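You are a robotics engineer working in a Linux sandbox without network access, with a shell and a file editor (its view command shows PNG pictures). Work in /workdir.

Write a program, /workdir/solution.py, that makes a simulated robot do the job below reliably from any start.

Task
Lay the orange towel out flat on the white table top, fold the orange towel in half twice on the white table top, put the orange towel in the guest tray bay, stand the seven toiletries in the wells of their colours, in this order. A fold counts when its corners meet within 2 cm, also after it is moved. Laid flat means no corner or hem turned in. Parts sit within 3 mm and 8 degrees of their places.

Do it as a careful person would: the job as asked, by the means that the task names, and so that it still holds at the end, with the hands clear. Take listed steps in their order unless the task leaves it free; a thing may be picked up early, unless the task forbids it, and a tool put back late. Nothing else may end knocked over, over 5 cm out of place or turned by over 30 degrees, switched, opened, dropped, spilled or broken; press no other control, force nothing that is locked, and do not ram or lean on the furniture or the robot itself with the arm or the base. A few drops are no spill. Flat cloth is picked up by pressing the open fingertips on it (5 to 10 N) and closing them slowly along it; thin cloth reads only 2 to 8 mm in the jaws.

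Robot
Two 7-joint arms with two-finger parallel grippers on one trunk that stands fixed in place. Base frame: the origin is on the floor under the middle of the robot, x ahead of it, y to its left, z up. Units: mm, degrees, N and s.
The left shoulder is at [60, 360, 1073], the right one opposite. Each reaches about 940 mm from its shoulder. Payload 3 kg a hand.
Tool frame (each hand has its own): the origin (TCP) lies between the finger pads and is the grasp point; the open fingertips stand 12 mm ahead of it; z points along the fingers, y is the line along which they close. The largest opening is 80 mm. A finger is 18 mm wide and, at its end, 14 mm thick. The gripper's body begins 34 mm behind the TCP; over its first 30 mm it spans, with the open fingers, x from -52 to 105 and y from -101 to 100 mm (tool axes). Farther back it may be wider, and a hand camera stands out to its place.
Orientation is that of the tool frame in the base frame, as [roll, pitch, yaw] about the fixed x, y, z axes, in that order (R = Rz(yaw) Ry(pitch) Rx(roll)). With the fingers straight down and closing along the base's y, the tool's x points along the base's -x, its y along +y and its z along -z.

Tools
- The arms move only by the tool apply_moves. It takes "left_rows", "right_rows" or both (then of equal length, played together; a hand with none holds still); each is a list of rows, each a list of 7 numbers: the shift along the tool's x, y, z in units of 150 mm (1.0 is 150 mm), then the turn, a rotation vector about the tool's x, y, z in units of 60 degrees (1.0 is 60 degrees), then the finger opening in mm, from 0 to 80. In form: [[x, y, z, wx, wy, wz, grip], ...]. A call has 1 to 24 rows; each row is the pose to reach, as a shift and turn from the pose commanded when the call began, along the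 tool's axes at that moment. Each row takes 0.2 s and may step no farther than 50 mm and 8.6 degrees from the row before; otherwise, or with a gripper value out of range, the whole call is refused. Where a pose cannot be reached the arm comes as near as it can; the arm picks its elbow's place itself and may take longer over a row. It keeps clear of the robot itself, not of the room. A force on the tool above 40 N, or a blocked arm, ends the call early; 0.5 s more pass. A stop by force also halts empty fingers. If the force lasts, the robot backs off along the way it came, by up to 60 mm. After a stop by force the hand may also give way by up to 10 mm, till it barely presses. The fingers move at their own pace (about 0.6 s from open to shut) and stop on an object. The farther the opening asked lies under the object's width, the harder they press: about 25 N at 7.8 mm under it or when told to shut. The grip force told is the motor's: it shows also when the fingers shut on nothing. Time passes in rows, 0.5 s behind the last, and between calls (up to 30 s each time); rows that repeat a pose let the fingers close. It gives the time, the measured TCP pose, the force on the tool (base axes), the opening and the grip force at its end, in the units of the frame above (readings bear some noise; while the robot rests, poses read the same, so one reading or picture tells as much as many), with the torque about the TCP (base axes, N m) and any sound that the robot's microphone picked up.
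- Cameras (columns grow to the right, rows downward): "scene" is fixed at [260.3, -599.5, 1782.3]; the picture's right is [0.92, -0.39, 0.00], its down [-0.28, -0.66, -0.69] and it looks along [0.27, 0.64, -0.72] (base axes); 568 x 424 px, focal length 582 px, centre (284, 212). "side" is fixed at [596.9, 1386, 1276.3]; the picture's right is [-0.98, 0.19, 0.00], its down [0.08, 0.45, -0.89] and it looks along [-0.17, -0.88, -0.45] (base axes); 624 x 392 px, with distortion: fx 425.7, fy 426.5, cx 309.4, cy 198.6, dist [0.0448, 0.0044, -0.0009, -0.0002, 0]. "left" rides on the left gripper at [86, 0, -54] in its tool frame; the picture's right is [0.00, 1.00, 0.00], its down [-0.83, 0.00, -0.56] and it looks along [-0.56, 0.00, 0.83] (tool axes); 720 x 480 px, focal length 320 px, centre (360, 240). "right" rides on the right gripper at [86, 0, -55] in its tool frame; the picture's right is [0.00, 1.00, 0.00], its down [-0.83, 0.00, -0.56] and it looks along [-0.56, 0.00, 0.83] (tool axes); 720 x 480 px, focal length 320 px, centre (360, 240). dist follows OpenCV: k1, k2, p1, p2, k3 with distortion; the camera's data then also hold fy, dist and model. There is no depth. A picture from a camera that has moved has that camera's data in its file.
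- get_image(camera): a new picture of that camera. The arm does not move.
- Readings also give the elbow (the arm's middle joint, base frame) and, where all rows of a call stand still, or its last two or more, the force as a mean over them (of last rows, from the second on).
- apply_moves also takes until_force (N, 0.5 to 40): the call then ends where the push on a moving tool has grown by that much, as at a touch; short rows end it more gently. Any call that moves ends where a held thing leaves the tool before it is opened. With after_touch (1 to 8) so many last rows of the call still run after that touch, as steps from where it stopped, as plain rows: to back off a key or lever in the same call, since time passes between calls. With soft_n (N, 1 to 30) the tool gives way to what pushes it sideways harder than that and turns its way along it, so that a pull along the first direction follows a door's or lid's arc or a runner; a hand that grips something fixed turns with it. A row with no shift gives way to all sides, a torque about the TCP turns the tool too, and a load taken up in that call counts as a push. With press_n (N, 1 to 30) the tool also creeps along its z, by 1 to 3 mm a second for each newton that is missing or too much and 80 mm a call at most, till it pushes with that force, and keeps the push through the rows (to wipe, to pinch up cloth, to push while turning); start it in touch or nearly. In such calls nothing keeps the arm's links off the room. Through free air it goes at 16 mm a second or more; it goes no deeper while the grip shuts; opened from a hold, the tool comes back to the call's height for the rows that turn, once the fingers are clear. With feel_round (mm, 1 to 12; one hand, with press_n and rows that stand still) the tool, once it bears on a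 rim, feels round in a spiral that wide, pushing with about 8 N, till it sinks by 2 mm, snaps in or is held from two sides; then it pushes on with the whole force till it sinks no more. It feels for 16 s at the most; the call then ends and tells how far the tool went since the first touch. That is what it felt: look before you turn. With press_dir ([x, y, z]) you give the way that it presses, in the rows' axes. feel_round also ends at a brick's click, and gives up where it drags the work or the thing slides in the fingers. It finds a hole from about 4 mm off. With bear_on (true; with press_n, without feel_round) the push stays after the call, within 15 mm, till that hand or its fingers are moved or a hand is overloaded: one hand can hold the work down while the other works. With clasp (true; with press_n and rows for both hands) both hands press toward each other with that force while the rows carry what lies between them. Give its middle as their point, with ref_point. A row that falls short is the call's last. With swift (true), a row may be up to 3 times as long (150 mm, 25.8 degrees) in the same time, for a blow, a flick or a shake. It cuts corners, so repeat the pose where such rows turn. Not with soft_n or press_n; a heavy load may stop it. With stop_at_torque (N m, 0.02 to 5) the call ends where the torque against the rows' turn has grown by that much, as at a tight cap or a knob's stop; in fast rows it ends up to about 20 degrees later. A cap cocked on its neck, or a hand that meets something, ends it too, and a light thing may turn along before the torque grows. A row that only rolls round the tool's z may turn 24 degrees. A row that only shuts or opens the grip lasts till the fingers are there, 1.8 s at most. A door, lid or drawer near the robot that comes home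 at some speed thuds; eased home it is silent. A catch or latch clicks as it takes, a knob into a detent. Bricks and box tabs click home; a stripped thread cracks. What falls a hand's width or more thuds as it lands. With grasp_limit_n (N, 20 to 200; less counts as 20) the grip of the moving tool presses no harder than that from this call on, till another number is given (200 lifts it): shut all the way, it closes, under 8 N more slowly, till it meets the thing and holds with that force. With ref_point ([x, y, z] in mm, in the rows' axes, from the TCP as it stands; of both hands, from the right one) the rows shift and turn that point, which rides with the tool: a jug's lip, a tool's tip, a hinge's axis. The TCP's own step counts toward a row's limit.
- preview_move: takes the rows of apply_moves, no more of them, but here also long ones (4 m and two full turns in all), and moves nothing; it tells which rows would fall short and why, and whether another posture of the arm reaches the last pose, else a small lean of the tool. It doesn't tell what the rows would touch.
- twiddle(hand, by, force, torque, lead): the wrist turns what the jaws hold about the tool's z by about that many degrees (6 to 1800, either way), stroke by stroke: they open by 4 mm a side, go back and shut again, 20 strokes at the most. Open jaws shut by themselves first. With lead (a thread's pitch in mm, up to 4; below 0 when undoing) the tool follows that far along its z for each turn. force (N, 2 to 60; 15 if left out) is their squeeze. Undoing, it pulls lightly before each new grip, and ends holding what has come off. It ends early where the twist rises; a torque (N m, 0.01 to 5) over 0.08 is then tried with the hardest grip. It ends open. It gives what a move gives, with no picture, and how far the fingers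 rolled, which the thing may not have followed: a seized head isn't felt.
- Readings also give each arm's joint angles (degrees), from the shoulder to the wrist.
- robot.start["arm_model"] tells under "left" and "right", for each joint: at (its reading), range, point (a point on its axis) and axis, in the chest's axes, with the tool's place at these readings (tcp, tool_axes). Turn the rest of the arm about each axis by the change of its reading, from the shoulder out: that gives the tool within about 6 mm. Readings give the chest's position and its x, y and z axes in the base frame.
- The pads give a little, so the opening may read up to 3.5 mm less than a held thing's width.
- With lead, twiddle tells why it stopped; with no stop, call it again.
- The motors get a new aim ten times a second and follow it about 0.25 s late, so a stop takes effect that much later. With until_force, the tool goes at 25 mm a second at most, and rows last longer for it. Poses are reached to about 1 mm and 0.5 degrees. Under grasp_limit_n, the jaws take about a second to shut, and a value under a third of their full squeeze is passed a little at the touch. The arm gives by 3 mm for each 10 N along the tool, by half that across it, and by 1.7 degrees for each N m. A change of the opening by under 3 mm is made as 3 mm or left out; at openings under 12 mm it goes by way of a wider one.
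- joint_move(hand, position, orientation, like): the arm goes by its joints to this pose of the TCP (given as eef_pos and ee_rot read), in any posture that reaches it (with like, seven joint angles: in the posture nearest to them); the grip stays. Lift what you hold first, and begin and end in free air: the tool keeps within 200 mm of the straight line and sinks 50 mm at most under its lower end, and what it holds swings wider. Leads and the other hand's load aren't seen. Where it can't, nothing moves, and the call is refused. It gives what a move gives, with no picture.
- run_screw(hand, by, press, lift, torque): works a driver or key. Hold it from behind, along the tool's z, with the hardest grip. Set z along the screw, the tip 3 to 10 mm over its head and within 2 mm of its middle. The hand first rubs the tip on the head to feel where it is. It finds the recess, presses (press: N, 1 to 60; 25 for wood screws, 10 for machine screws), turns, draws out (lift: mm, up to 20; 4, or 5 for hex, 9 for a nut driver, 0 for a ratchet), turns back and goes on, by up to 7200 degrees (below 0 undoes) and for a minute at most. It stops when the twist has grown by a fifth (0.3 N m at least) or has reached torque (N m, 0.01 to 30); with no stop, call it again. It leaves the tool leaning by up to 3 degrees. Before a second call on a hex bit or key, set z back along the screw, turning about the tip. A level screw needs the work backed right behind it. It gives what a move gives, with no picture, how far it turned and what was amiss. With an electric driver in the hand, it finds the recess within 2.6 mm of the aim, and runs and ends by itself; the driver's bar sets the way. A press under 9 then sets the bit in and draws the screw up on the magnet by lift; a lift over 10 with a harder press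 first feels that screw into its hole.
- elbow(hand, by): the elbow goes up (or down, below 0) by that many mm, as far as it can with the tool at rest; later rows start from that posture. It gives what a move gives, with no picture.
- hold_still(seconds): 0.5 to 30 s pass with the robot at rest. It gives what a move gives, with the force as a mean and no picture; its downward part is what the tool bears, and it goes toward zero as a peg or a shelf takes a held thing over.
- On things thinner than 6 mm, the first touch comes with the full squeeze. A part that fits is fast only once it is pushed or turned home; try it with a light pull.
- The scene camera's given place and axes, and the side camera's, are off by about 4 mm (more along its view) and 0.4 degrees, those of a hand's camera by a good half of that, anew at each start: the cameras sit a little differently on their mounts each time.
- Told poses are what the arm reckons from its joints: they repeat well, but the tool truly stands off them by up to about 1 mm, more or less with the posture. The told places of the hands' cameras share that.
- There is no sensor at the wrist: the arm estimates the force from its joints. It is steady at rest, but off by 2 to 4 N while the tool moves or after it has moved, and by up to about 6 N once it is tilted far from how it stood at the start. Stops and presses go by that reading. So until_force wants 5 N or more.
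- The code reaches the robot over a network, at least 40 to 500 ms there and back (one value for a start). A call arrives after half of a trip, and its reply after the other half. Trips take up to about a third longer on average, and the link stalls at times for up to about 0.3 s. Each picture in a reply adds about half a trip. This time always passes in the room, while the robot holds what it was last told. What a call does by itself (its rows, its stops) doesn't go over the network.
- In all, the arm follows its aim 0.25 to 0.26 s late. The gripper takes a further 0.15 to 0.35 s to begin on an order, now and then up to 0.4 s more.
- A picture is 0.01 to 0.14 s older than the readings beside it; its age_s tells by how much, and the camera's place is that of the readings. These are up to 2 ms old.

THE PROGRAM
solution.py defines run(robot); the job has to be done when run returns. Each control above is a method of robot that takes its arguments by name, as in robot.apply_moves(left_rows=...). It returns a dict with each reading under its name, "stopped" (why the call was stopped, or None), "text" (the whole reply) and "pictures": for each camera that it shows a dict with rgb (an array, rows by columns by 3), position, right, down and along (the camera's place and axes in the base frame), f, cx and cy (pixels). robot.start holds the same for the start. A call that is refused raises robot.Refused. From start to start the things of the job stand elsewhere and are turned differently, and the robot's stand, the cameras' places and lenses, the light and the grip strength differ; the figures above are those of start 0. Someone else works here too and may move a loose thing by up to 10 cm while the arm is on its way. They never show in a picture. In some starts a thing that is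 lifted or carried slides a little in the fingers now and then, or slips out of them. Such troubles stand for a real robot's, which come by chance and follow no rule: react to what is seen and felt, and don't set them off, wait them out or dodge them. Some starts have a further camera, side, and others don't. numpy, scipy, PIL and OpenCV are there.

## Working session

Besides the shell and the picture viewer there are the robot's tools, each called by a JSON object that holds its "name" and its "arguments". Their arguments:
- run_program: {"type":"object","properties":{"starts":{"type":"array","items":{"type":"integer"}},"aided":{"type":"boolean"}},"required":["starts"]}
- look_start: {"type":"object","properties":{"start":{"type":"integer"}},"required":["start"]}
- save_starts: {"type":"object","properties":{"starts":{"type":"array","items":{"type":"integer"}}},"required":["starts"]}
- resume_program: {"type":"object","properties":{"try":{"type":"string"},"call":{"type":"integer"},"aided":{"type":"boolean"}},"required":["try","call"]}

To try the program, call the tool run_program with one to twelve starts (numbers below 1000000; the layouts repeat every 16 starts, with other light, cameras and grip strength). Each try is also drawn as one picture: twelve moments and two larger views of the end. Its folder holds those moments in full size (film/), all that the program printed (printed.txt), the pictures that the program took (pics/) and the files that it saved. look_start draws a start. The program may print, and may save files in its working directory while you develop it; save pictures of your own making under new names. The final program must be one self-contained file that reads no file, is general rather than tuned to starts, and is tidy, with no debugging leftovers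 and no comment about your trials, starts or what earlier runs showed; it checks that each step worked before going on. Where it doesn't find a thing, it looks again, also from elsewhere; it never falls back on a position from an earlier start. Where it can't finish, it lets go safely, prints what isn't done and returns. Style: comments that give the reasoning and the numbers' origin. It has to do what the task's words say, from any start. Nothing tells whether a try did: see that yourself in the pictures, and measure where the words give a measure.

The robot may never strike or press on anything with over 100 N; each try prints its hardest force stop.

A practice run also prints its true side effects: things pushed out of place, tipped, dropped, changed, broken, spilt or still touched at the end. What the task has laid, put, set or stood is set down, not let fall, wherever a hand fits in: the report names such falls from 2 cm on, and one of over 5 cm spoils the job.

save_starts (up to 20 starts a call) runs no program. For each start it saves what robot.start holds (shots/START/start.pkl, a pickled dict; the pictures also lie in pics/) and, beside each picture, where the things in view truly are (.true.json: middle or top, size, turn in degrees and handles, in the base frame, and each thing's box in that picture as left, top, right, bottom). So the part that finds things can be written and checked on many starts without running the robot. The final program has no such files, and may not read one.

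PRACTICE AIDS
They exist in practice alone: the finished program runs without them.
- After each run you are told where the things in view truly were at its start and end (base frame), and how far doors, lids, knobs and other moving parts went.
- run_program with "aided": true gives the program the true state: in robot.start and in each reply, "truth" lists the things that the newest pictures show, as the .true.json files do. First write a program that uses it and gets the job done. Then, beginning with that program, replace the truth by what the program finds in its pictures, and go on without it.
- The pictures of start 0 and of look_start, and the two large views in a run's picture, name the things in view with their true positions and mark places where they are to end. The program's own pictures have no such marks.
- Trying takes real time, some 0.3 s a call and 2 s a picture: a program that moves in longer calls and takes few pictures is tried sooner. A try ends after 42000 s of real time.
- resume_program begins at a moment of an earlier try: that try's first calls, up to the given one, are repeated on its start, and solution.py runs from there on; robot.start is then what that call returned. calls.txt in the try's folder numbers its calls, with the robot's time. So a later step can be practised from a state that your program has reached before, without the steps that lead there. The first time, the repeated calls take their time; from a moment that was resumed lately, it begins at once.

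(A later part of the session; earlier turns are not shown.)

```bash
cd /workdir && cat p/b_see.py p/c_room.py p/d_outline.py
```

```text
# ---------------------------------------------------------------- pictures

# Hue range and least saturation of each colour, as they show in pictures balanced on the white table.
COLOURS = {'red': (-12, 8, .5), 'towel': (10, 29, .3), 'bamboo': (30, 50, .25), 'yellow': (41, 62, .66),
           'green': (110, 160, .35), 'pale blue': (185, 225, .13), 'blue': (212, 240, .5),
           'purple': (255, 295, .3), 'pink': (312, 347, .25)}

# The straight edges of a wide open finger's pad, in the tool frame, as fitted to hand camera pictures.
PAD_EDGES = (((6.5, 41.5, 12), (6.5, 51.3, 12)), ((6.5, 51.3, 12), (6.5, 51.3, -4.5)),
             ((6.5, 49.3, -4.5), (-9.8, 49.3, -4.5)), ((-9.8, 49.3, -4.5), (-9.8, 42, -4.5)))
PAD_SPAN = 50.      # from the tool's axis to those edges


def in_camera(points):
    """Points of the tool frame along the camera's right, down and view."""
    c, s = heading(CAMERA_TILT)
    return (points - CAMERA) @ np.array([[0, 1, 0], [-c, 0, -s], [-s, 0, c]]).T


class Picture:
    """A hand camera's picture, white-balanced, with the camera's geometry."""

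    def __init__(self, shot, opening=80, mount=(0, 0, 0, 0)):
        told = np.array([shot['right'], shot['down'], shot['along']], float)
        self.position = shot['position'] + np.array(mount[:3]) @ told
        self.turn = Rotation.from_euler('z', mount[3] / PAD_SPAN).as_matrix() @ told
        self.focal, self.centre = shot['f'], np.array([shot['cx'], shot['cy']]) - .5
        rgb = shot['rgb'].astype(np.float32)
        # The brighter half of the nearly grey pixels is table top.
        some = rgb[::4, ::4].reshape(-1, 3)
        grey = some[some.min(1) >= min(.75, np.percentile(some.min(1) / (some.max(1) + 1), 90)) * (some.max(1) + 1)]
        self.rgb = rgb / np.median(grey[grey.max(1) >= np.median(grey.max(1))], 0)
        self.hue, self.saturation, self.value = cv2.split(
            cv2.cvtColor(cv2.GaussianBlur(self.rgb, (0, 0), .7), cv2.COLOR_RGB2HSV))
        # The hand's own fingers hide a part; the margin is for the camera's uncertain mount.
        self.clear, self.blurred = np.ones(rgb.shape[:2], np.float32), {}
        for box in finger_boxes(opening):
            self.cover(self.clear, shot['position'] + in_camera(box_corners(box)) @ told, 5)

    def mount(self):
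        """How the camera truly sits: its shift along its own axes, and its roll as a rise over PAD_SPAN.

        The mount is off by some millimetres, more than a well's play. The black pads of the wide open
        fingers are in every picture at a known place, so their outline tells the error.
        """
        share = np.linspace(.2, .8, 6)[:, None]
        edges = [in_camera((a + share * (b - a)) * [1, side, 1]) for side in (-1, 1) for a, b in np.array(PAD_EDGES)]
        light = np.log(self.rgb.mean(2) + .03)

        def score(p, image, width):
            roll = Rotation.from_euler('z', p[3] / PAD_SPAN).as_matrix()
            d = (np.array(edges) - p[:3]) @ roll.T
            uv = self.centre + self.focal * d[..., :2] / d[..., 2:]
            out = (uv[:, -1] - uv[:, 0])[:, None, ::-1] * [1, -1] * np.repeat([-1, 1], len(PAD_EDGES))[:, None, None]
            out *= width / np.linalg.norm(out, axis=-1, keepdims=True)
            inside, outside = (ndimage.map_coordinates(image, (uv + k * out).T[::-1], order=1) for k in (-1, 1))
            return np.mean(np.tanh((outside - inside) / 1.5))

        coarse, fine = (cv2.GaussianBlur(light, (0, 0), blur) for blur in (2.5, 1.))
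        shifts = np.arange(-6, 7, 1.5)      # the mount's stated error is 2 to 3, and more along the view
        p = max(itertools.product(shifts, shifts, (-6, -3, 0, 3, 6), [0]), key=lambda q: score(np.array(q), coarse, 3))
        p = climb(lambda q: score(q, coarse, 3), np.array(p), 1.)[0]
        return climb(lambda q: score(q, fine, 1), p, .4)[0]

    def project(self, points):
        """The pixels (column, row) at which points in space show."""
        d = (np.asarray(points, float) - self.position) @ self.turn.T
        return self.centre + self.focal * d[..., :2] / np.maximum(d[..., 2:], 1e-3)

    def cover(self, image, points, margin):
        """Sets the outline of a convex body, and a margin in pixels round it, to zero."""
        hull = cv2.convexHull(np.clip(self.project(points), -5000, 5000).round().astype(np.int32))
        cv2.fillConvexPoly(image, hull, 0)
        cv2.polylines(image, [hull], True, 0, 2 * margin + 1)

    def slopes(self, blur):
        """The products xx, xy and yy of the colours' slopes along columns and rows, blurred by some pixels."""
        if blur not in self.blurred:
            smooth = cv2.GaussianBlur(np.sqrt(self.rgb), (0, 0), 1.)
            x, y = (cv2.Sobel(smooth, -1, *order, scale=1 / 8) for order in ((1, 0), (0, 1)))
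            products = np.stack([(x * x).sum(2), (x * y).sum(2), (y * y).sum(2)], -1) * self.clear[..., None]
            self.blurred[blur] = cv2.GaussianBlur(products, (0, 0), blur) if blur else products
        return self.blurred[blur]

    def colour(self, name):
        """A mask of the pixels that have this colour."""
        if name == 'white':
            return ((self.saturation < .17) & (self.value > .3)).astype(np.float32)
        low, high, saturation = COLOURS[name]
        inside = ((self.hue - low) % 360 < high - low) & (self.saturation > saturation) & (self.value > .12)
        return inside.astype(np.float32)

    def sample(self, image, points):
        """The image's values at a two-dimensional array of points in space; zero outside the picture."""
        uv = self.project(points).astype(np.float32)
        if len(uv) > 30000:     # OpenCV takes no longer arrays
            return np.concatenate([self.sample(image, part) for part in np.array_split(points, 2)])
        return cv2.remap(image, uv[..., 0], uv[..., 1], cv2.INTER_LINEAR)


def grid(xs, ys, z):
    x, y = np.meshgrid(xs, ys, indexing='ij')
    return np.stack([x, y, np.full(x.shape, float(z))], -1)


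def largest(mask):
    """The mask's largest connected part."""
    labels, count = ndimage.label(mask)
    return labels == 1 + np.argmax(np.bincount(labels.ravel())[1:]) if count else mask


def ring(radius, count=16):
    return radius * heading(np.arange(count) * 360 / count).T


def raised(xy, z):
    """Level points with a height added."""
    return np.concatenate([xy, np.broadcast_to(z, xy.shape[:-1])[..., None]], -1)


def climb(score, start, step):
    """The nearest maximum of a function of a few lengths."""
    simplex = np.vstack([start, start + step * np.eye(len(start))])
    best = optimize.minimize(lambda p: -score(p), start, method='Nelder-Mead',
                             options=dict(initial_simplex=simplex, xatol=.05, fatol=1e-4))
    return best.x, -best.fun


# ---------------------------------------------------------------- table and tray

def table_edge(pictures, axis, start, sign, across):
    """The first straight, long drop in whiteness met going from `start` along an axis; None if unseen."""
    along = start + sign * np.arange(0, 900., 2)
    points = grid(along, np.arange(*across, 4.), TABLE)
    points = points if axis == 0 else points[..., [1, 0, 2]]
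    drops = []
    for picture in pictures:
        white = picture.sample(picture.rgb.min(2), points)
        seen = picture.sample(picture.clear, points) > .99
        drops.append(np.ma.masked_array(1 - white[3:] / (white[:-3] + .01), ~(seen[3:] & seen[:-3])))
    drops = np.ma.concatenate(drops, axis=1)
    drop = np.where(drops.count(1) > 20, np.ma.median(drops, axis=1).filled(0), 0)
    # A soft shadow darkens the top by much less than 15 % within 6 mm.
    found = np.nonzero((drop > .15) & (drop == ndimage.maximum_filter1d(drop, 7)))[0]
    return along[found[0]] + 3 * sign if len(found) else None


class Tray:
    """The tray's place. Its u axis runs along the row of wells, and v from the wells to the bay.

    Sizes as measured on the tray: 330 x 290 outside, 26 high, floors 6 thick; the bay is 314 x 210;
    the wells share the bay's length evenly, and each has a 30 x 17 colour patch beside it.
    """
    HALF = np.array([165., 145.])
    RIM, FLOOR = TABLE + 26, TABLE + 6
    BAY, BAY_HALF = np.array([0., 32.]), np.array([157., 105.])
    ROW = (np.arange(7) - 3) * 314 / 7
    WELL, PATCH, PATCH_HALF = -118.6, -86.5, np.array([15., 8.5])

    def __init__(self, centre, angle, order=None):
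        self.centre, self.angle = np.array(centre, float), angle
        self.order = order      # the wells' colours along u
        self.match = 0.         # how well this place fitted its picture

    def point(self, uv):
        u = heading(self.angle)
        return self.centre + np.asarray(uv, float) @ np.array([u, normal(u)])

    def local(self, xy):
        u = heading(self.angle)
        return (np.asarray(xy, float) - self.centre) @ np.array([u, normal(u)]).T

    def outline(self):
        return self.point(box_corners(zip(-self.HALF, self.HALF)))

    def well(self, name):
        return self.point([self.ROW[self.order.index(name)], self.WELL])

    def seat(self, name):
        return raised(self.well(name), self.FLOOR)

    def patch(self, index, scale=1.):
        """Points that fill the colour patch of a well."""
        inside = grid(np.linspace(-1, 1, 5), np.linspace(-1, 1, 4), 0)[..., :2] * self.PATCH_HALF * scale
        return raised(self.point(inside + [self.ROW[index], self.PATCH]), self.RIM)

    @classmethod
    def find(cls, picture):
        """From a picture that shows most of the tray: its outline, then the side that has the patches."""
        points = grid(np.arange(150, 1100., 2), picture.position[1] + np.arange(-700, 700., 2), cls.RIM)
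        labels, count = ndimage.label(ndimage.binary_opening(picture.sample(picture.colour('bamboo'), points) > .5))
        masks = [picture.colour(name) for name in BOTTLES]
        for label in range(1, count + 1):
            blob = points[labels == label][:, :2].astype(np.float32)
            if len(blob) * 4 < 30000:       # about a third of the tray's area, at 4 mm2 a point
                continue
            centre, size, angle = cv2.minAreaRect(blob)
            if np.abs(np.sort(size) - np.sort(2 * cls.HALF)).max() > 45:
                continue
            for quarter, shift in itertools.product(range(4), (0, -8, 8)):
                tray = cls(centre, wrap(angle + 90 * quarter))
                tray.centre = tray.point([0, shift])
                match = np.array([[picture.sample(mask, tray.patch(i, .6)).mean() for mask in masks] for i in range(7)])
                wells, names = optimize.linear_sum_assignment(-match)
                if np.sum(match[wells, names] > .5) >= 6:
                    tray.order = [list(BOTTLES)[i] for i in names]
                    return tray.refined(picture, 14)
        return None

    def refined(self, picture, reach=6, focus=None, ignore=1.):
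        """The tray shifted and turned so that the rims of its wells and patches lie on the picture's edges.

        With a focus (a well's name) what lies near that well counts most. The result's `match` is
        about 0.5 to 0.85 for a true fit, and under 0.3 if the tray isn't there.
        """
        spots, across = [], []
        for u, name in zip(self.ROW, self.order):
            spots.append([u, self.WELL] + ring(BOTTLES[name].radius + 1, 20))
            across.append(ring(1, 20))
            for side in ring(1, 4).round():
                border = side + np.linspace(-.7, .7, 5)[:, None] * normal(side)
                spots.append([u, self.PATCH] + border * self.PATCH_HALF)
                across.append(np.tile(side, (5, 1)))
        spots, across = np.vstack(spots), np.vstack(across)
        pivot = np.array([self.ROW[self.order.index(focus)] if focus else 0, self.WELL])
        weight = np.exp(-(spots[:, 0] - pivot[0]) ** 2 / (2 * 50 ** 2)) if focus else 1
        pixel = norm(picture.position - raised(self.point(pivot), self.RIM)) / picture.focal
        image, clear = np.log(picture.rgb + .05), picture.clear * ignore

        def moved(p):
            """p: the pivot's shift along u and v; without a focus also the turn, as the swing of the outer wells."""
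            tray = Tray(self.centre, self.angle + np.degrees(sum(p[2:]) / 135), self.order)
            tray.centre += self.point(pivot + p[:2]) - tray.point(pivot)
            return tray

        def score(p, blurred, width):
            points = raised(moved(p).point(spots + np.array([-width, width])[:, None, None] * across), self.RIM)
            seen = picture.sample(clear, points).min(0) * weight
            contrast = np.linalg.norm(np.diff(picture.sample(blurred, points), axis=0)[0], axis=-1)
            return np.sum(seen * np.tanh(contrast / .6)) / max(seen.sum(), 25 if focus else 80)

        # Blurred, a shadow's edge can pass for a rim, so several rough fits are compared on the sharp picture.
        coarse, fine = (cv2.GaussianBlur(image, (0, 0), blur) for blur in (1.5 / pixel, max(.8, .6 / pixel)))
        shifts = grid(*[np.arange(-reach, reach + 1, 2.)] * 2, 0)[..., :2 if focus else 3]
        rough = np.apply_along_axis(score, 2, shifts, coarse, 2.5)
        peaks = rough == ndimage.maximum_filter(rough, 3)
        fits = []
        for p in shifts[peaks][np.argsort(-rough[peaks])[:3]]:
            p = climb(lambda q: score(q, coarse, 2.5), p, 2.)[0]
            fits.append(climb(lambda q: score(q, fine, max(1.2 * pixel, .8)), p, .7))
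        p, match = max(fits, key=operator.itemgetter(1))
        tray = moved(p)
        tray.match = match
        return tray


WELL_DEPTH = Tray.RIM - Tray.FLOOR


# ---------------------------------------------------------------- bottles

UP = np.array([0, 0, 1.])
SCORE = operator.itemgetter(2)     # of a sighting: (foot, axis, score)
FAINT_EDGE = .006       # slope per pixel just above the cameras' grain


class Bottle:
    """A toiletry: a cylinder with a cap, 15 high, on a bevelled shoulder. Sizes as measured in pictures.

    Its place is given by `foot`, the middle of its bottom, and `axis`, the unit vector toward its cap.
    """

    def __init__(self, name, diameter, height, cap):
        self.name, self.radius, self.height, self.cap = name, diameter / 2, height, cap / 2
        self.shoulder = height - (15 if cap < diameter - 4 else 0)

    def body(self, foot, axis=UP):
        """Points all over the surface."""
        levels = [(self.radius, along) for along in np.linspace(0, self.shoulder + 3, 7)]
        levels += [(radius, self.height + 3) for radius in (self.cap, self.cap / 3)]
        points = np.vstack([raised(ring(radius, 12), along) for radius, along in levels])
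        return foot + Rotation.align_vectors([axis], [UP])[0].apply(points)

    def surface(self, eye, feet, axes, spots):
        """Points and directions on the bottle for each place, as the eye faces it.

        Each spot is (radius, height, angle from the side that faces the eye, runs along the axis).
        """
< truncated lines 290-418 >
...e's edges and the bottles."""
        arms, pictures = self.arms, []
        for x, y, height in ((420, 280, 480), (480, 200, 520), (400, 480, 520)):
            arms.move({hand: [arms.viewpoint((x, y * SIDE[hand]), height, 12)] * 2 for hand in HANDS})
            pictures += [arms.picture(hand) for hand in HANDS]
            self.tray = next(filter(None, map(Tray.find, pictures)), None)
            if self.tray is None:
                continue
            # The search for each edge starts on the table, just outside the tray.
            low, high = self.tray.outline().min(0), self.tray.outline().max(0)
            self.near = table_edge(pictures, 0, self.tray.centre[0], -1, (high[1] + 30, high[1] + 600))
            self.left = table_edge(pictures, 1, high[1] + 50, 1, (low[0], high[0] + 200))
            self.right = table_edge(pictures, 1, low[1] - 25, -1, (low[0], high[0] + 200))
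            if None not in (self.near, self.left, self.right):
                break
        else:
            raise Trouble('the tray or the edges of the table were not found')
        pictures += self.scan()
        self.far = table_edge(pictures, 0, high[0] + 50, 1, (self.right + 30, self.left - 30))
        if self.far is None:
            raise Trouble('the far edge of the table was not found')
        arms.wall = self.far
        # The hand towel hangs down to about the bottles' caps; where it isn't seen to be absent, it counts as there.
        ys = np.arange(self.right - 100, self.left + 100, 10.)
        strip = grid(ys, TABLE + np.arange(100, 160., 10), self.far - WALL_FITTINGS + 10)[..., [2, 0, 1]]
        seen = sum(p.sample(p.clear, strip).sum(1) for p in pictures)
        blue = sum(p.sample(p.clear * p.colour('pale blue'), strip).sum(1) for p in pictures)
        self.bare_wall = ys[ndimage.binary_erosion((seen > 1.5) & (blue < .25 * seen), iterations=3)]

    def find_tray(self):
        """Looks for the tray again, where it was and then round about."""
        for shift in ((0, 0), (0, -120), (0, 120), (100, 0)):
            x, y = self.tray.centre + shift
            tray = Tray.find(self.arms.look('right' if y < 60 else 'left', (max(x - 110, 380), y), 480, 12))
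            if tray is not None:
                self.tray = tray
                return
        raise Trouble('the tray was not found')

    def scan(self):
        """Looks along the table for the bottles, from more places while one is in doubt. Returns the pictures."""
        pictures, best = [], {}
        x = min(self.near + 215, 560)
        views = [(x, self.right + along, 330, 35) for along in (170, 390, 610)]
        views += [(x - 70, self.right + along, 400, 8) for along in (230, 520)]
        views += [(x + 50, self.right + along, 300, 25) for along in (500, 280, 80)]
        views += [(x - 20, self.right + 850, 420, 20)]
        for x, y, height, pitch in views:
            sure = {name for name, sighting in best.items() if SCORE(sighting) > .65}
            if len(pictures) >= 3 and sure | self.seated == BOTTLES.keys():
                break
            pictures.append(self.arms.look('right' if y < 60 else 'left', (x, y), height, pitch))
            for name, sighting in self.sightings(pictures[-1]).items():
                best[name] = max(sighting, best.get(name, sighting), key=SCORE)
        # A place known from close by is better than a sighting from afar, unless the bottle has moved.
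        for name, (foot, axis, score) in best.items():
            if name not in self.loose or score > .65 and norm(foot - self.loose[name][0]) > 20:
                self.loose[name] = foot, axis
        return pictures

    def floor(self, xy):
        """The height of what a bottle would rest on: table, tray, or the towel in the bay."""
        uv = self.tray.local(xy)
        in_bay = np.all(np.abs(uv - Tray.BAY) < Tray.BAY_HALF, axis=-1)
        return np.where(in_bay, self.bay_top, np.where(np.all(np.abs(uv) < Tray.HALF, axis=-1), Tray.RIM, TABLE))

    def places(self, step, margin=10):
        """A grid of points on the table and the tray."""
        far = self.far or self.near + 700
        xy = grid(np.arange(self.near + margin, far - margin, step),
                  np.arange(self.right + margin, self.left - margin, step), 0)[..., :2]
        return raised(xy, self.floor(xy))

    def crowds(self, xy, site, margin=0):
        """Whether a bottle here is in the way of the towel, laid out from this site, or of the hands working on it.

        The hands stand out by about 100 along their closing line and 120 with the camera.
        """
        x, y = (xy - site + [-margin, margin]).T
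        beyond, beside = np.abs(self.tray.local(xy) - Tray.BAY - [0, 14]).T - margin    # from the hand in the bay
        return (x < WIDTH + 60) & (y > -140) | (x < WIDTH + 135) & (y > -60) | (beyond < 250) & (beside < 68)

    def free_spots(self, near):
        """Places on the table with room for the hand all round, the nearest first."""
        spots = self.places(30, 90).reshape(-1, 3)
        off_tray = np.any(np.abs(self.tray.local(spots[:, :2])) > Tray.HALF + 60, axis=1)
        spots = spots[off_tray & (spots[:, 0] < self.far - 120)]
        if self.site is not None:
            spots = spots[~self.crowds(spots[:, :2], self.site, 20)]
        crowd = np.linalg.norm(spots[:, None, :2] - self.obstacles()[::5, :2], axis=-1).min(1)
        return spots[np.argsort(np.linalg.norm(spots[:, :2] - near, axis=1) + 8 * np.maximum(110 - crowd, 0)
                                + 3 * np.maximum(spots[:, 0] - self.far + 170, 0))]

    def unhidden(self, picture):
        """A mask that leaves out the seated bottles."""
        mask = np.ones_like(picture.clear)
        for name in self.seated:
            picture.cover(mask, BOTTLES[name].body(self.tray.seat(name)), 2)
        return mask

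    def sightings(self, picture):
        """Name -> (foot, axis, score) of the loose bottles that the picture shows, standing or lying."""
        places, found, ignore = self.places(3).reshape(-1, 3), {}, self.unhidden(picture)
        for index in range(7):
            picture.cover(ignore, self.tray.patch(index).reshape(-1, 3), 0)
        for name in sorted(BOTTLES.keys() - self.seated, key='white'.__eq__):
            bottle, mask = BOTTLES[name], ignore.copy()
            best = bottle.find(picture, places, UP, mask)
            if name == 'white' and best[2] < .75:       # the labels of the others are white too, but fit less well
                for other, (foot, axis, _) in found.items():
                    picture.cover(mask, BOTTLES[other].body(foot, axis), 0)
                best = bottle.find(picture, places, UP, mask)
            if best[2] < .8 and name in self.upset:
                real = np.all([np.linalg.norm(places - place, axis=1) > 60 for place in self.mirages + [0]], axis=0)
                best = max(best, bottle.find_lying(picture, places[real], mask), key=SCORE)
            if best[2] > (.54 if best[1][2] > .5 else .48):
                found[name] = best
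        return found

    def confirm(self, picture, name, ways=(1,)):
        """Corrects the places of the bottles from a close picture, which must show the named one as it was."""
        foot, axis = self.loose.pop(name)
        seen = {other: sighting[:2] for other, sighting in self.sightings(picture).items() if sighting[2] > .62}
        self.loose.update({other: place for other, place in seen.items() if place[1][2] > .5 or other == name})
        stands = name in seen and seen[name][1][2] > .5
        if axis[2] < .5 and not stands:
            *place, score = BOTTLES[name].fit_lying(picture, foot, axis, ways)
            log('   lying', *place, score)
            if score > .55 or score > .45 and name not in seen:
                self.loose[name] = tuple(place)
                return
            self.mirages.append(foot + axis * BOTTLES[name].height / 2)
        if axis[2] < .5 or not stands:
            self.upset.add(name)
            raise Trouble(f'the {name} bottle is not where it was')

    def check_wells(self):
        """Finds out which bottles stand in their wells, from beside the row, where a wrong height would show."""
        spot = self.tray.point([0, Tray.WELL + 85])
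        picture = self.arms.look('right', spot, 320, 0, easy_yaw('right', spot, self.tray.angle + 90))
        tray = self.tray.refined(picture, 6, ignore=self.unhidden(picture))
        if tray.match < .35:
            raise Trouble('the tray is not where it was')
        self.tray, self.seated = tray, set()
        for name, bottle in BOTTLES.items():
            seat = tray.seat(name)
            feet = grid(*(seat[:2, None] + np.arange(-12, 13, 2.)), seat[2]).reshape(-1, 3)
            foot, _, score = bottle.find(picture, feet, span=(WELL_DEPTH + 10, 99))
            log('   well', name, foot - seat, score)
            if score > .4 and norm(foot - seat) < 4:    # from here, a bottle on the rim would seem 6 off
                self.seated.add(name)
                self.loose.pop(name, None)

    def obstacles(self, without=None, cloth=True):
        """Points on all the bottles but one, on the tray's rim and on the towel."""
        bodies = [BOTTLES[name].body(*place) for name, place in self.loose.items() if name != without]
        bodies += [BOTTLES[name].body(self.tray.seat(name)) for name in self.seated]
        corners = self.tray.point((Tray.HALF - 4) * [[1, 1], [1, -1], [-1, -1], [-1, 1]])
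        rim = raised(np.linspace(corners, np.roll(corners, 1, axis=0), 25).reshape(-1, 2), Tray.RIM)
        return np.vstack(bodies + [rim] + [self.cloth] * cloth)

    def clearance(self, pose, obstacles):
        """The least distance of the hand from the obstacles, the wall, the tray and, but for the fingers, the table."""
        turn, boxes = axes(pose), np.array(HAND_BOXES + finger_boxes(pose[6]), float)
        local = ((obstacles - pose[:3]) @ turn)[:, None]
        outside = np.maximum(boxes[..., 0] - local, local - boxes[..., 1])
        gap = np.min(np.linalg.norm(np.maximum(outside, 0), axis=-1) + np.minimum(outside.max(-1), 0))
        corners = hand_corners(pose)
        x, y, z = corners.reshape(-1, 3).T
        # The hand towel hangs free, so it may be brushed where a bottle stands right under it.
        hung = (z > TABLE + 85) & (np.abs(y[:, None] - np.append(self.bare_wall, np.inf)).min(1) > 6)
        soft = np.where(hung, (self.far - x - WALL_FITTINGS + 28) / 2, np.inf)
        body = corners[:len(HAND_BOXES)].reshape(-1, 3)
        over_tray = np.all(np.abs(self.tray.local(body[:, :2])) < Tray.HALF + 25, axis=1)
        height = body[:, 2] - np.where(over_tray, max(Tray.RIM, self.bay_top), TABLE)
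        return min(gap, self.arms.wall_room(corners), soft.min(), height.min())

# ---------------------------------------------------------------- the towel as seen from above

# `sides` point along the outline and `inward` between them; `bend` is how far the outline strays from the sides.
Corner = collections.namedtuple('Corner', 'point angle sides inward bend')


class Outline:
    """The towel in one picture, drawn on a level plane with a 1 mm grid."""

    def __init__(self, picture, room, z=TABLE + LAYER):
        self.origin = np.array([room.near - 40, room.right])
        points = grid(np.arange(self.origin[0], room.far), np.arange(room.right, room.left + 10), z)
        self.rgb, seen = picture.sample(picture.rgb, points), picture.sample(picture.clear, points) > .99
        orange = ndimage.binary_opening((picture.sample(picture.colour('towel'), points) > .5) & seen, iterations=2)
        self.mask = ndimage.binary_fill_holes(largest(orange))
        self.area = self.mask.sum() / (WIDTH * LENGTH)      # as a share of the flat towel's
        if self.area < .02:
            raise Trouble('the towel is not in view')
        self.points = points[self.mask][:, :2]
        self.centre = self.points.mean(0)
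        self.unseen = ndimage.binary_dilation(~seen, iterations=4)
        self.whole = not np.any(self.mask & self.unseen)
        # The contour runs anticlockwise in steps of 1 mm.
        line = max(cv2.findContours(self.mask.astype(np.uint8), cv2.RETR_EXTERNAL, cv2.CHAIN_APPROX_NONE)[0], key=len)
        line = ndimage.gaussian_filter1d(line[:, 0, ::-1].astype(float), 1.2, axis=0, mode='wrap')
        line = line if cv2.contourArea(line.astype(np.float32), True) > 0 else line[::-1]
        run = np.cumsum(np.linalg.norm(line - np.roll(line, 1, axis=0), axis=1))
        line = np.stack([np.interp(np.arange(run[-1]), run, v, period=run[-1]) for v in line.T], 1)
        self.contour = self.origin + line
        self.corners = [corner for corner in self.find_corners()
                        if corner.point[0] > room.near and corner.point[1] < room.left]

    def at(self, image, xy):
        return ndimage.map_coordinates(image, np.moveaxis(xy - self.origin, -1, 0), order=1, mode='nearest')

    def find_corners(self, arm=32):
        """Where the outline bends most sharply, judged over `arm` to either side."""
        back, ahead = (np.roll(self.contour, by, axis=0) - self.contour for by in (arm, -arm))
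        angles = (bearing(back.T) - bearing(ahead.T)) % 360
        corners = []
        for i in np.nonzero((angles == ndimage.minimum_filter1d(angles, 41, mode='wrap')) & (angles < 130))[0]:
            if self.at(self.unseen, self.contour[i:i + 1])[0]:
                continue
            # Blur rounds the tip, so the corner is taken where its two sides would meet.
            sides = [self.contour.take(i + way * np.arange(6, arm + 6), axis=0, mode='wrap') for way in (-1, 1)]
            a, b = (unit(side[-8:].mean(0) - side[:8].mean(0)) for side in sides)
            bend = max(np.ptp(side @ normal(u)) for side, u in zip(sides, (a, b)))
            levels = [side.mean(0) @ normal(u) for side, u in zip(sides, (a, b))]
            point = np.linalg.lstsq([normal(a), normal(b)], levels, rcond=None)[0]
            if norm(point - self.contour[i]) > 6:
                point, bend = self.contour[i], bend + 3
            corners.append(Corner(point, (bearing(a) - bearing(b)) % 360, (a, b), unit(a + b), bend))
        return corners

    def edge(self, start, end):
        """The share of the way between two points along which a hem or its shadow shows."""
        along = unit(end - start)
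        offsets = grid(np.arange(20, norm(end - start) - 20), np.arange(-30, 31.), 0)
        band = start + offsets[..., :2] @ np.array([along, normal(along)])
        light = self.at(self.rgb[..., 0] + self.rgb[..., 2], band)
        steps = np.abs(ndimage.gaussian_filter(np.log(light + .02), (5, 1.2), order=(0, 1)))[::4]
        best = np.zeros(steps.shape[1])
        # The best path that strays by 1 mm in 4 at most; a hem changes the light by 3 % a millimetre or more.
        for row in np.minimum(steps / .03, 1):
            best = ndimage.maximum_filter1d(best, 3) + row
        return best.max() / len(steps)
```

```bash
cd /workdir && python3 st.py 059; cat st.py; cat p/t_full.py p/t_carry.py p/t_fold2.py p/t_flat.py; cat build.sh final.sh
```

```text
059/112 flat@91 f1@113 R(+0 +2) L(+3 -11) | fold2@129 (+2 -2)(-5 +5)(-10 -3) =12 | bay@146 (+3 +9)(+11 +16)(+2 +15) =19 | fail@221 (+3 +9)(+11 +16)(+2 +15) =19 gap 12.2 19.7
      / a layer slipped from the fingers / the arm fell short of its aim / the arm fell short of its aim / the arm fell short of its aim / the arm fell short of its aim / the arm fell short of its aim / the arm fell short of its aim / the arm fell short of its aim / the arm fell short of its aim / the arm fell short of its aim / the arm fell short of its aim / the arm fell short of its aim / the arm fell short of its aim / the arm fell short of its aim / the arm fell short of its aim / the towel could not be laid flat / the arm fell short of its aim / the arm fell short of its aim / the arm fell short of its aim / the arm fell short of its aim / the arm fell short of its aim / the arm fell short of its aim / the arm fell short of its aim / the arm fell short of its aim / the arm fell short of its aim / the arm fell short of its aim / the arm fell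 short of its aim / the arm fell short of its aim / the arm fell short of its aim / the arm fell short of its aim / the towel could not be laid flat / the arm fell short of its aim / the arm fell short of its aim / the arm fell short of its aim / the arm fell short of its aim / the arm fell short of its aim / the arm fell short of its aim / the arm fell short of its aim / the arm fell short of its aim / the arm fell short of its aim / the arm fell short of its aim / the arm fell short of its aim / the arm fell short of its aim / the arm fell short of its aim / the arm fell short of its aim / the towel could not be laid flat / the arm fell short of its aim / the arm fell short of its aim / the arm fell short of its aim / the arm fell short of its aim / the arm fell short of its aim / the arm fell short of its aim / the arm fell short of its aim / the arm fell short of its aim / the arm fell short of its aim / the arm fell short of its aim / the arm fell short of its aim / the arm fell short of its aim / the arm fell short of its aim / the arm fell short of its aim / the towel could not be laid flat / a bottle slipped in the fingers
059/113 flat@191 f1@209 R(+8 +2) L(+7 -10) | fold2@225 (+11 -2)(+8 +3)(+5 -7) =11 | bay@238 (+10 +9)(+5 +20)(+3 +9) =21 gap 12.2 4.6
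059/113 flat@326 f1@344 R(+0 +1) L(+1 -12) | fold2@363 (+2 +0)(-4 +6)(-3 -4) =10 | bay@378 (-16 +2)(-26 +7)(-23 -3) =27 gap 12.8 11.6
      / the kite shows no second corner / a layer slipped from the fingers / the kite shows no second corner
059/114 flat@72 f1@94 R(-3 +1) L(+5 -12) | fold2@110 (+1 +0)(-2 +2)(-5 -3) =7 | bay@126 (-8 +5)(-12 +9)(-11 +5) =15 gap 13.1 11.3
059/115 flat@74 f1@92 R(-6 +7) L(+3 -16) | fold2@108 (-1 -7)(-2 -6)(-6 -7) =9 | bay@123 (-15 -1)(-13 -4)(-10 -4) =15 gap 13.6 19.6
      / the fingers missed the towel / a bottle slipped in the fingers
059/116 flat@58 f1@76 R(-6 +9) L(-1 -12) | fold2@92 (+1 -7)(-1 +0)(+4 -8) =9 | bay@109 (-1 -6)(-2 +3)(+5 -6) =11 gap 13.9 19.8
      / a bottle slipped in the fingers / a bottle slipped in the fingers / a bottle slipped in the fingers / a bottle slipped in the fingers
059/117 flat@68 f1@86 R(+0 -1) L(+4 -10) | fold2@102 (+2 +1)(-3 +5)(-8 -4) =11 | bay@117 (-5 +5)(-9 +7)(-10 -1) =11 gap 14.2 19.8
      / a bottle slipped in the fingers / no clear way to grasp the yellow bottle
059/123 flat@78 f1@99 R(+1 +7) L(-3 -17) | fold2@115 (+1 -6)(-1 -7)(+3 -6) =7 | bay@128 (-17 +0)(-19 -2)(-8 -2) =19 gap 12.2 4.3
059/123 flat@190 f1@214 R(+4 +7) L(-3 -16) | fold2@230 (+5 -6)(+2 -7)(+4 -8) =9 | bay@245 (-1 -4)(-6 -7)(+2 -8) =9 gap 11.9 10.9
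      / a layer slipped from the fingers
059/124 flat@112 f1@130 R(-1 -4) L(+2 -12) | fold2@146 (+1 +4)(-2 +9)(-4 +0) =9 | bay@159 (+3 +8)(+1 +16)(+4 +8) =16 gap 12.2 4.5
059/124 flat@265 f1@283 R(-4 -2) L(+11 -10) | fold2@299 (+0 +2)(-3 -2)(-10 +0) =10 | bay@317 (-15 +8)(-20 +7)(-24 +7) =25 gap 14.3 12.6
      / a layer slipped from the fingers
059/126 flat@80 f1@98 R(+0 +1) L(+0 -14) | fold2@114 (+2 -1)(-3 +6)(-1 -1) =9 | bay@127 (+17 +6)(+11 +15)(+18 +9) =20 gap 11.5 4.1
059/126 flat@278 f1@296 R(-5 +5) L(+0 -16) | fold2@312 (+0 -6)(-4 +0)(+0 -7) =8 | bay@330 (+1 -6)(-7 +5)(+5 -4) =15 gap 12.9 0.0
      / a layer slipped from the fingers / a bottle slipped in the fingers
059/127 flat@117 f1@138 R(-2 +4) L(+1 -13) | fold2@154 (+1 -3)(+1 -3)(+0 -5) =5 | bay@170 (+0 -1)(+0 +0)(+3 -3) =4 gap 14.9 0.0
      / a bottle slipped in the fingers / the purple bottle is not where it was
import sys,re,glob,json,numpy as np
# st.py run... : corner offsets per stage, layers ordered L1..L4
for run in sys.argv[1:]:
  for d in sorted(glob.glob(f'runs/{run}_start*')):
   whole=open(d+'/log.txt').read()
   cuts=[m.start() for m in re.finditer(r'^RESULT flat',whole,re.M)] or [0]
   for a,b in zip(cuts,cuts[1:]+[len(whole)]):
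    R={}; txt=whole[a:b]
    for m in re.finditer(r'^RESULT (\w+) (\d+) (\d+) (.*?) (\[\[.*\]\])',txt,re.M): R.setdefault(m[1],(np.array(json.loads(m[5]),float),m[2],m[3]))
    o=d[5:].replace('_start','/')+' '
    if 'flat' in R: o+=f"flat@{R['flat'][1]} "
    if 'fold1' in R:
        K=R['fold1'][0]; i=np.argsort(K[:,1]); r=sorted(i[:2],key=lambda j:K[j,2]); l=sorted(i[2:],key=lambda j:K[j,2])
        if 'flat' in R:
            F=R['flat'][0]; r=sorted(r,key=lambda j:-F[j,0]); l=sorted(l,key=lambda j:-F[j,0])
        L=[r[0],r[1],l[1],l[0]]
        f=lambda v:'(%+d %+d)'%tuple(v)
        o+=f"f1@{R['fold1'][1]} R{f((K[L[1]]-K[L[0]])[:2])} L{f((K[L[2]]-K[L[3]])[:2])}"
        for tag in ('fold2','bay','drag','fail'):
            if tag in R:
                K=R[tag][0][L]; D=(K-K[0])[1:,:2]; sp=np.linalg.norm(K[:,None,:2]-K[None,:,:2],axis=-1).max()
                D=np.c_[D[:,1],D[:,0]] if K[0,1]<R['fold1'][0][:,1].min()-100 else np.c_[D[:,0],-D[:,1]]
                o+=f" | {tag}@{R[tag][1]} {''.join(map(f,D)) } ={sp:.0f}"
    g=re.findall(r'gap (1?\d\.\d) ',txt[txt.find('RESULT fold2'):]) if 'bay' in R else []
    print(re.sub(r'@\d+','',o) if len(sys.argv)>2 else o, 'gap',*(g[:1]+g[-1:]))
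   print('     ', *[t[:60] for t in re.findall(r'(?:Trouble:|TROUBLE) (.*)',whole)], sep=' / ') if re.search('Trouble:|TROUBLE',whole) else 0
def spread_of(tag):
    T = SPY[0].truth.get('orange towel')
    if T is None: return log('STAGE', tag, SPY[0].n)
    K = np.array(T['own_corners'], float)
    d = np.linalg.norm(K[:, None, :2] - K[None, :, :2], axis=-1); d = np.sort(d[np.triu_indices(4, 1)]).round().astype(int).tolist()
    log('RESULT', tag, SPY[0].n, 0, T['lies_open'] if tag == 'flat' else d[:2] if tag == 'fold1' else d[-1], K.astype(int).tolist())
def hook(name, tag):
    f = getattr(Folder, name)
    def g(*a, **k):
        try: r = f(*a, **k)
        except Trouble:
            spread_of('bay' if tag == 'bay' else 'fail'); raise
        spread_of(tag); return r
    setattr(Folder, name, g)
for name, tag in (('lay_flat', 'flat'), ('fold_lengthwise', 'fold1'), ('fold_across', 'fold2'), ('carry', 'bay')): hook(name, tag)
final_run = run
def run(robot):
    SPY[0] = Spy(robot)
    try: final_run(SPY[0])
    except Exception as e:
        log(traceback.format_exc()); print('CRASH', repr(e))
def spread_of(tag):
    T = SPY[0].truth['orange towel']; K = np.array(T['own_corners'], float)
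    d = np.linalg.norm(K[:, None, :2] - K[None, :, :2], axis=-1); d = np.sort(d[np.triu_indices(4, 1)]).round().astype(int).tolist()
    msg = (tag, SPY[0].n, round(SPY[0].r_time()), T['lies_open'] if tag == 'flat' else d[:2] if tag == 'fold1' else d[-1])
    log('RESULT', *msg, K.astype(int).tolist()); print(*msg, end='; ')

STATES = {354: (565, -60), 238: (615, -10), 247: (665, -60), 244: (565, 40), 237: (715, -60)}
def setup(robot):
    SPY[0] = Spy(robot); arms = Arms(SPY[0]); room = Room(arms); SPY[0].r_time = lambda: arms.reply['time']
    tx, ty = STATES[min(STATES, key=lambda t: abs(t + .7 - arms.reply['time']))]
    room.near, room.far, room.right, room.left = tx - 328., tx + 328., ty - 598., ty + 598.
    room.tray = Tray((tx - 125, ty - 290), 0); room.find_tray = lambda: None; arms.free_x = room.far - 230
    folder = Folder(room, Stocker(room)); folder.centre = np.mean(SPY[0].truth['orange towel']['own_corners'], 0)[:2] + [-74, 119]
    return arms, room, folder
def run(robot):
    arms, room, folder = setup(robot)
    P.update(step4=14.5, push4=8)
    try:
        corners = folder.folded(folder.look('right', 300, 6), WIDTH / 2, LENGTH / 2); spread_of('fold2')
        corners = folder.carry(corners); spread_of('bay')
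    except Exception as e:
        spread_of('fail'); log(traceback.format_exc()); print('FAIL', repr(e))
def spread_of(tag):
    T = SPY[0].truth['orange towel']; K = np.array(T['own_corners'], float)
    d = np.linalg.norm(K[:, None, :2] - K[None, :, :2], axis=-1); d = np.sort(d[np.triu_indices(4, 1)]).round().astype(int).tolist()
    msg = (tag, SPY[0].n, round(SPY[0].r_time()), T['lies_open'] if tag == 'flat' else d[:2] if tag == 'fold1' else d[-1])
    log('RESULT', *msg, K.astype(int).tolist()); print(*msg, end='; ')
def run(robot):
    SPY[0] = Spy(robot); arms = Arms(SPY[0]); room = Room(arms); SPY[0].r_time = lambda: arms.reply['time']
    try:
        room.survey()
        folder = Folder(room, Stocker(room))
        corners = folder.folded(folder.look(height=380, layers=4), WIDTH / 2, LENGTH); spread_of('fold1')
        corners = folder.fold_across(corners); spread_of('fold2')
        corners = folder.carry(corners); spread_of('bay')
    except Exception as e:
        log(traceback.format_exc()); print('FAIL', repr(e))
def run(robot):
    SPY[0] = Spy(robot); arms = Arms(SPY[0]); room = Room(arms)
    try:
        room.survey()
        folder = Folder(room, Stocker(room))
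        folder.look(); folder.clear_site()
        corners = folder.lay_flat()
        print('flat', SPY[0].n, arms.reply['time'], SPY[0].truth['orange towel']['lies_open'])
    except Exception as e:
        log(traceback.format_exc()); print('FAIL', repr(e))
#!/bin/bash
cd /workdir; cat p/a_arms.py p/b_see.py p/c_room.py p/d_outline.py p/e_bottles.py p/f_*.py p/t_dev.py $1 > solution.py; python3 lint.py solution.py | grep undefined; python3 -c "import ast;ast.parse(open('solution.py').read())"
#!/bin/bash
# the final build: the parts without their logging lines
cd /workdir; cat p/a_arms.py p/b_see.py p/c_room.py p/d_outline.py p/e_bottles.py p/f_towel.py | python3 -c "
import sys,re
s=''.join(l for l in sys.stdin if not re.match(r'\s*(log|show)\(',l))
s=re.sub(r'\n+(\n# ------)',r'\n\n\1',s)
s=re.sub(r'except Trouble as trouble:\n((?:(?!.*\btrouble\b).*\n){2})',r'except Trouble:\n\1',s)
open('${1:-solution.py}','w').write(s)"
python3 lint.py ${1:-solution.py}; python3 -c "import ast;ast.parse(open('${1:-solution.py}').read())"; awk 'length>120{print FNR": "length": "$0}' ${1:-solution.py}; grep -n "SPY\|P\[" ${1:-solution.py}
```

```bash
cd /workdir && grep -n "RESULT bay" runs/059_start112/log.txt; awk '/RESULT bay/{f=1} f{print; n++} n>45{exit}' runs/059_start112/log.txt | cut -c1-260; cat p/t_dev.py
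```

```text
238:RESULT bay 146 0 19 [[555, 148, 755], [552, 157, 751], [554, 142, 770], [563, 141, 758]]
RESULT bay 146 0 19 [[555, 148, 755], [552, 157, 751], [554, 142, 770], [563, 141, 758]]
TROUBLE a layer slipped from the fingers
[147] apply 1s t=364.4  L [ 340.7  680.3 1020.7] [-180.   -0.  180.] F [ 0.1 -0.3 -1.4] gap 78.0 [ 16 -36 -62 143 -36  62 -21] 
[148] apply 1s t=365.4  L [ 340.7  680.3 1020.7] [-180.   -0.  180.] F [ 0.  -0.4 -1.4] gap 78.0 [ 16 -36 -62 143 -36  62 -21] 
[149] joint 1s t=366.4 {'hand': 'left', 'position': [364.05591591021545, 664.0559159102154, 1000.0], 'orientation': [180, 0, 180], 'like': [45.0, -10, 0, 140, 0, 50, 45.0]} L [364.5 663.7 999.9] [-180.   -0.  180.] F [-0.2  1.3 -0.3] gap 78.0 [ 21 -33 -64 144 
[150] apply 3s t=371.3  R [ 339.5 -679.8 1020.7] [ 180.   -0. -180.] F [0.  0.6 1.1] gap 79.2 [-25 -19 -24 145 -10  53 -41] 
[151] apply 3s t=376.1  L [ 492.6   97.4 1082.8] [ 180.  -26. -180.] F [ 0.4  0.4 -1.3] gap 78.0 [ 48   7 -23 106  14  91  23] 
[152] get_i 1s t=None {'camera': 'left'} 
   outline [432.5  86.6] area 0.29 True [([312.0, 9.0], 97, 1.6), ([547.0, -9.0], 91, 1.6), ([569.0, 144.0], 110, 6.2), ([313.0, 183.0], 89, 3.0)]
site [270.1 230.6] []
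[153] apply 1s t=378.9  L [ 485.2   86.  1083.7] [ 180.  -26. -180.] F [ 0.6  1.  -0.8] gap 78.0 [ 49   7 -22 106  14  91  24] 
[154] get_i 1s t=None {'camera': 'left'} 
   outline [432.7  87.2] area 0.29 True [([313.0, 11.0], 99, 2.2), ([548.0, -9.0], 88, 1.6), ([568.0, 144.0], 116, 6.3), ([313.0, 184.0], 87, 1.6)]
[155] apply 3s t=383.7  R [472.4 -57.4 907.3] [-180.    0.  180.] F [-0.5  0.5  0.3] gap 55.1 [ 10   9  26 135  -7  37  42] 
['right hand out of reach, approached as far as the arm can: row 17 (row 17: the arm would meet the other arm; short by 15.0 mm and 0.0 degrees)']
[156] elbow 1s t=384.7 {'hand': 'right', 'by': 200} R [472.4 -57.5 907.3] [-180.    0.  180.] F [-0.6  0.6  0.4] gap 55.1 [ 10   9  26 135  -7  37  41] 
TROUBLE the arm fell short of its aim
[157] apply 3s t=390.0  R [ 341.  -679.2 1019.5] [ 180.    0. -180.] F [-0.1 -0.4  0.4] gap 78.3 [-24 -19 -25 145 -10  52 -41] 
[158] apply 1s t=391.5  L [ 485.5   87.2 1083.6] [-180.  -26.  180.] F [-0.8  0.9 -1.6] gap 78.0 [ 49   7 -22 106  14  91  23] 
[159] get_i 1s t=None {'camera': 'left'} 
   outline [432.4  87. ] area 0.29 True [([311.0, 12.0], 98, 1.2), ([547.0, -9.0], 89, 1.9), ([568.0, 143.0], 114, 6.7), ([312.0, 183.0], 89, 2.2)]
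[160] apply 3s t=397.3  R [444.7 -23.8 912.5] [180.  -0. 180.] F [ 0.  -0.9  1.6] gap 55.1 [ 12   9  29 135  -7  38  46] 
['right hand out of reach, approached as far as the arm can: row 18 (row 18: the arm would meet the other arm; short by 16.0 mm and 0.0 degrees)']
[161] elbow 1s t=398.3 {'hand': 'right', 'by': 200} R [444.7 -23.8 912.4] [180.  -0. 180.] F [ 0.1 -1.   1.7] gap 55.1 [ 12   9  29 135  -7  38  46] 
TROUBLE the arm fell short of its aim
[162] apply 3s t=402.6  R [ 339.1 -679.9 1020.8] [ 180.    0. -180.] F [ 0.5 -0.6  0.5] gap 78.3 [-25 -19 -24 145  -9  53 -42] 
[163] apply 1s t=404.2  L [ 485.3   87.  1083.8] [180. -26. 180.] F [ 1.2  0.  -0.9] gap 78.0 [ 49   7 -22 106  14  91  24] 
[164] get_i 1s t=None {'camera': 'left'} 
   outline [432.8  87.1] area 0.29 True [([313.0, 11.0], 97, 1.2), ([548.0, -8.0], 92, 1.7), ([569.0, 143.0], 114, 6.2), ([314.0, 183.0], 91, 2.3)]
[165] apply 3s t=408.8  R [468.9 -53.7 907.6] [-180.   -0. -180.] F [ 0.4 -0.4  0.3] gap 55.1 [ 10  10  27 135  -7  37  42] 
['right hand out of reach, approached as far as the arm can: row 17 (row 17: the arm would meet the other arm; short by 11.0 mm and 0.0 degrees)']
[166] elbow 1s t=409.8 {'hand': 'right', 'by': 200} R [469.  -53.9 907.6] [-180.   -0. -180.] F [ 0.3 -0.6  0.4] gap 55.1 [ 10   9  27 135  -7  37  42] 
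TROUBLE the arm fell short of its aim
[167] apply 3s t=414.1  R [ 337.9 -679.4 1020.1] [180.  -0. 180.] F [-0.2  0.4  0.6] gap 78.3 [-26 -19 -23 146  -9  53 -42] 
[168] apply 1s t=415.6  L [ 485.5   87.1 1083.4] [ 180.  -26. -180.] F [ 0.3  0.4 -2.1] gap 78.0 [ 49   7 -22 106  14  91  24] 
[169] get_i 1s t=None {'camera': 'left'} 
   outline [432.8  86.9] area 0.29 True [([313.0, 10.0], 98, 1.1), ([548.0, -8.0], 90, 1.7), ([569.0, 143.0], 114, 6.4), ([314.0, 184.0], 90, 1.9)]
[170] apply 3s t=420.4  R [473.5 -54.5 907.7] [-180.    0.  180.] F [ 0.5 -1.2  2.2] gap 55.1 [  9  10  27 134  -8  37  42] 
['right hand out of reach, approached as far as the arm can: row 17 (row 17: the arm would meet the other arm; short by 14.0 mm and 0.0 degrees)']
[171] elbow 1s t=421.4 {'hand': 'right', 'by': 200} R [474.  -54.8 907.7] [-180.    0.  180.] F [ 0.5 -1.2  2.4] gap 55.1 [  9  10  27 134  -8  37  42] 
TROUBLE the arm fell short of its aim
[172] apply 3s t=425.8  R [ 341.1 -680.7 1016.6] [ 180.    0. -180.] F [ 0.5 -0.3  0.7] gap 80.0 [-26 -18 -22 145  -8  52 -43] 
[173] apply 1s t=427.3  L [ 486.    87.2 1084.3] [-180.  -26. -180.] F [ 0.3 -0.2 -1.5] gap 78.0 [ 48   7 -22 106  14  91  24] 
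[174] get_i 1s t=None {'camera': 'left'} 
   outline [432.6  87.1] area 0.29 True [([313.0, 10.0], 98, 1.4), ([548.0, -9.0], 90, 2.4), ([569.0, 143.0], 116, 6.3), ([554.0, 159.0], 114, 6.4), ([313.0, 186.0], 86, 3.5)]
[175] apply 3s t=431.9  R [464.8 -48.2 906.9] [-180.   -0. -180.] F [ 0.2 -0.2  0.4] gap 53.9 [  9  10  28 135  -7  37  42] 

# ---- development only
import time, traceback
np.set_printoptions(precision=1, suppress=True, linewidth=250)
LOG = open('log.txt', 'w')
def log(*a): print(*[round(x, 2) if isinstance(x, float) else x for x in a], file=LOG, flush=True)
class Spy:
    def __init__(s, robot): s.r = robot; s.n = 0; s.truth = {t['name']: t for t in robot.start.get('truth', [])}; s.Refused = robot.Refused; s.start = robot.start
    def __getattr__(s, name):
        def call(**k):
            t = time.time(); r = getattr(s.r, name)(**k); s.n += 1
            hs = [h for h in HANDS if (h + '_rows' in k or k.get('hand') == h) and h + '_eef_pos' in r]
            o = [f'[{s.n}] {name[:5]} {time.time() - t:.0f}s t={r.get("time")}', {a: b for a, b in k.items() if 'rows' not in a and 'dir' not in a} or '']
            for h in hs: o += [h[0].upper(), np.array(r[h + '_eef_pos']), np.array(r[h + '_ee_rot']).round(), 'F', np.array(r[h + '_ft_force']), 'gap', r[h + '_finger_gap'], np.round(r[h + '_joint angles']).astype(int)]
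            log(*o, (r.get('stopped') or '').split(';')[0][11:])
            for t in r.get('truth', []):
                old = s.truth.get(t['name']); s.truth[t['name']] = t
                if t['name'] == 'orange towel':
                    if old is None or old['own_corners'] != t['own_corners']: log('     TRUTH', np.array(t['own_corners']).astype(int).tolist(), t['lies_open'], t['top_z'])
                elif old and 'centre' in old and 'centre' in t and 'towel' not in t['name'] and 'pyjama' not in t['name'] and norm(np.subtract(old['centre'], t['centre'])) > 1.5: log('     TRUTH', t['name'], t['centre'], t.get('tilt'))
            return r
        return call
def report(room):
    T = room.arms.robot.truth
    log('edges', room.near, room.far, room.right, room.left, 'tray', room.tray.centre, room.tray.angle, 'bare', room.bare_wall[[0, -1]] if len(room.bare_wall) else None, room.bare_wall[np.nonzero(np.diff(room.bare_wall) > 11)[0][:, None] + [0, 1]])
    for n, (xy, ax) in room.loose.items():
        t = [v for k, v in T.items() if k.startswith(n) and 'table' not in k]
        log('   ', n, xy, ax, xy[:2] - t[0]['centre'][:2] if t else '')
SHOWN = [0]; SPY = [None]
def show(o, pts=()):
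    spy = SPY[0]
    im = np.ascontiguousarray(np.clip(o.rgb * 200, 0, 255).astype(np.uint8)[..., ::-1])
    f = lambda p: tuple((np.array(p[:2]) - o.origin)[::-1].round().astype(int).tolist())
    for k in o.corners:
        cv2.circle(im, f(k.point), 6, (0, 255, 0), 1); cv2.putText(im, '%.0f/%.1f' % (k.angle, k.bend), f(k.point), 0, .6, (255, 0, 0), 2)
    for q in list(pts) + spy.truth.get('orange towel', {}).get('own_corners', []): cv2.circle(im, f(q), 3, (255, 0, 255), -1)
    lo = max(int(o.centre[1] - o.origin[1]) - 350, 0); lo = min(lo, im.shape[1] - 700)
    cv2.imwrite('o_%03d.jpg' % spy.n, im[:520, lo:lo + 700])
    log('   outline', o.centre, 'area', o.area, o.whole, [(k.point.round().tolist(), round(k.angle), round(float(k.bend), 1)) for k in o.corners])
```

```bash
cd /workdir && sed -n 140,160p runs/059_start112/calls.txt | cut -c1-250; cat cg.py; cat bayv.py
```

```text
140 346.5 s apply_moves
141 349.4 s apply_moves
142 354.1 s apply_moves
143 358.2 s apply_moves
144 359.1 s apply_moves
145 361.1 s apply_moves
146 362.6 s apply_moves
147 364.4 s apply_moves
148 365.4 s apply_moves
149 366.4 s joint_move
150 371.3 s apply_moves
151 376.1 s apply_moves
152 376.4 s get_image
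153 378.9 s apply_moves
154 379.1 s get_image
155 383.7 s apply_moves
156 384.7 s elbow
157 390.0 s apply_moves
158 391.5 s apply_moves
159 391.7 s get_image
160 397.3 s apply_moves
import sys,re,glob
# gaps and stops through each carry
for run in sys.argv[1:]:
  for d in sorted(glob.glob(f'runs/{run}_start*')):
    txt=open(d+'/log.txt').read()
    for m in re.finditer(r'^RESULT fold2.*?^RESULT (bay|fail)[^\n]*',txt,re.M|re.S):
        o=[]
        for l in m[0].split('\n'):
            g=re.match(r'\[(\d+)\] apply.* R \[ *(\S+) +(\S+) +(\S+?) *\] .*F \[(.*?)\] gap (\S+) \[.*?\] ?(.*)',l)
            if g and float(g[6])<20: o.append(f"{g[6]}"+('*'+g[7][4:6].strip() if 'left the' in g[7] else '!' if g[7] else ''))
        print(d[5:].replace('_start','/'),re.search(r'fold2 (\d+)',m[0])[1],' '.join(o),'=',re.search(r'RESULT (?:bay|fail) \d+ 0 (\d+)',m[0])[1])
# bayv.py out run/start[:k]... : the corner end of the towel in the bay, from the last look of the carry
import sys,re,json,cv2,numpy as np
from dev import *
ims=[]
for a in sys.argv[2:]:
    a,_,k=a.partition(':'); d='runs/'+a.replace('/','_start'); txt=open(d+'/log.txt').read()
    m=list(re.finditer(r'^RESULT bay (\d+) 0 (\d+) (.*)',txt,re.M))[int(k or -1)]
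    calls=[int(x) for x in re.findall(r'^\[(\d+)\] get_i',txt,re.M)]
    c=min(calls,key=lambda c:abs(c-int(m[1])-.1)); K=np.array(json.loads(m[3]),float); p=load(pic_of(d,c)); c0=K.mean(0)
    im=ortho(p,c0[0]-270,c0[0]+50,c0[1]-170,c0[1]+70,757,.75)[...,::-1].copy()
    for q in K: cv2.circle(im,(int((q[1]-c0[1]+170)/.75),int((q[0]-c0[0]+270)/.75)),2,(255,0,255),-1)
    cv2.putText(im,a+' '+m[2],(5,20),0,.6,(0,0,0),2); ims.append(im[:426,:320])
while len(ims)%4: ims.append(ims[0]*0)
cv2.imwrite(sys.argv[1],np.vstack([np.hstack(ims[i:i+4]) for i in range(0,len(ims),4)]))
```

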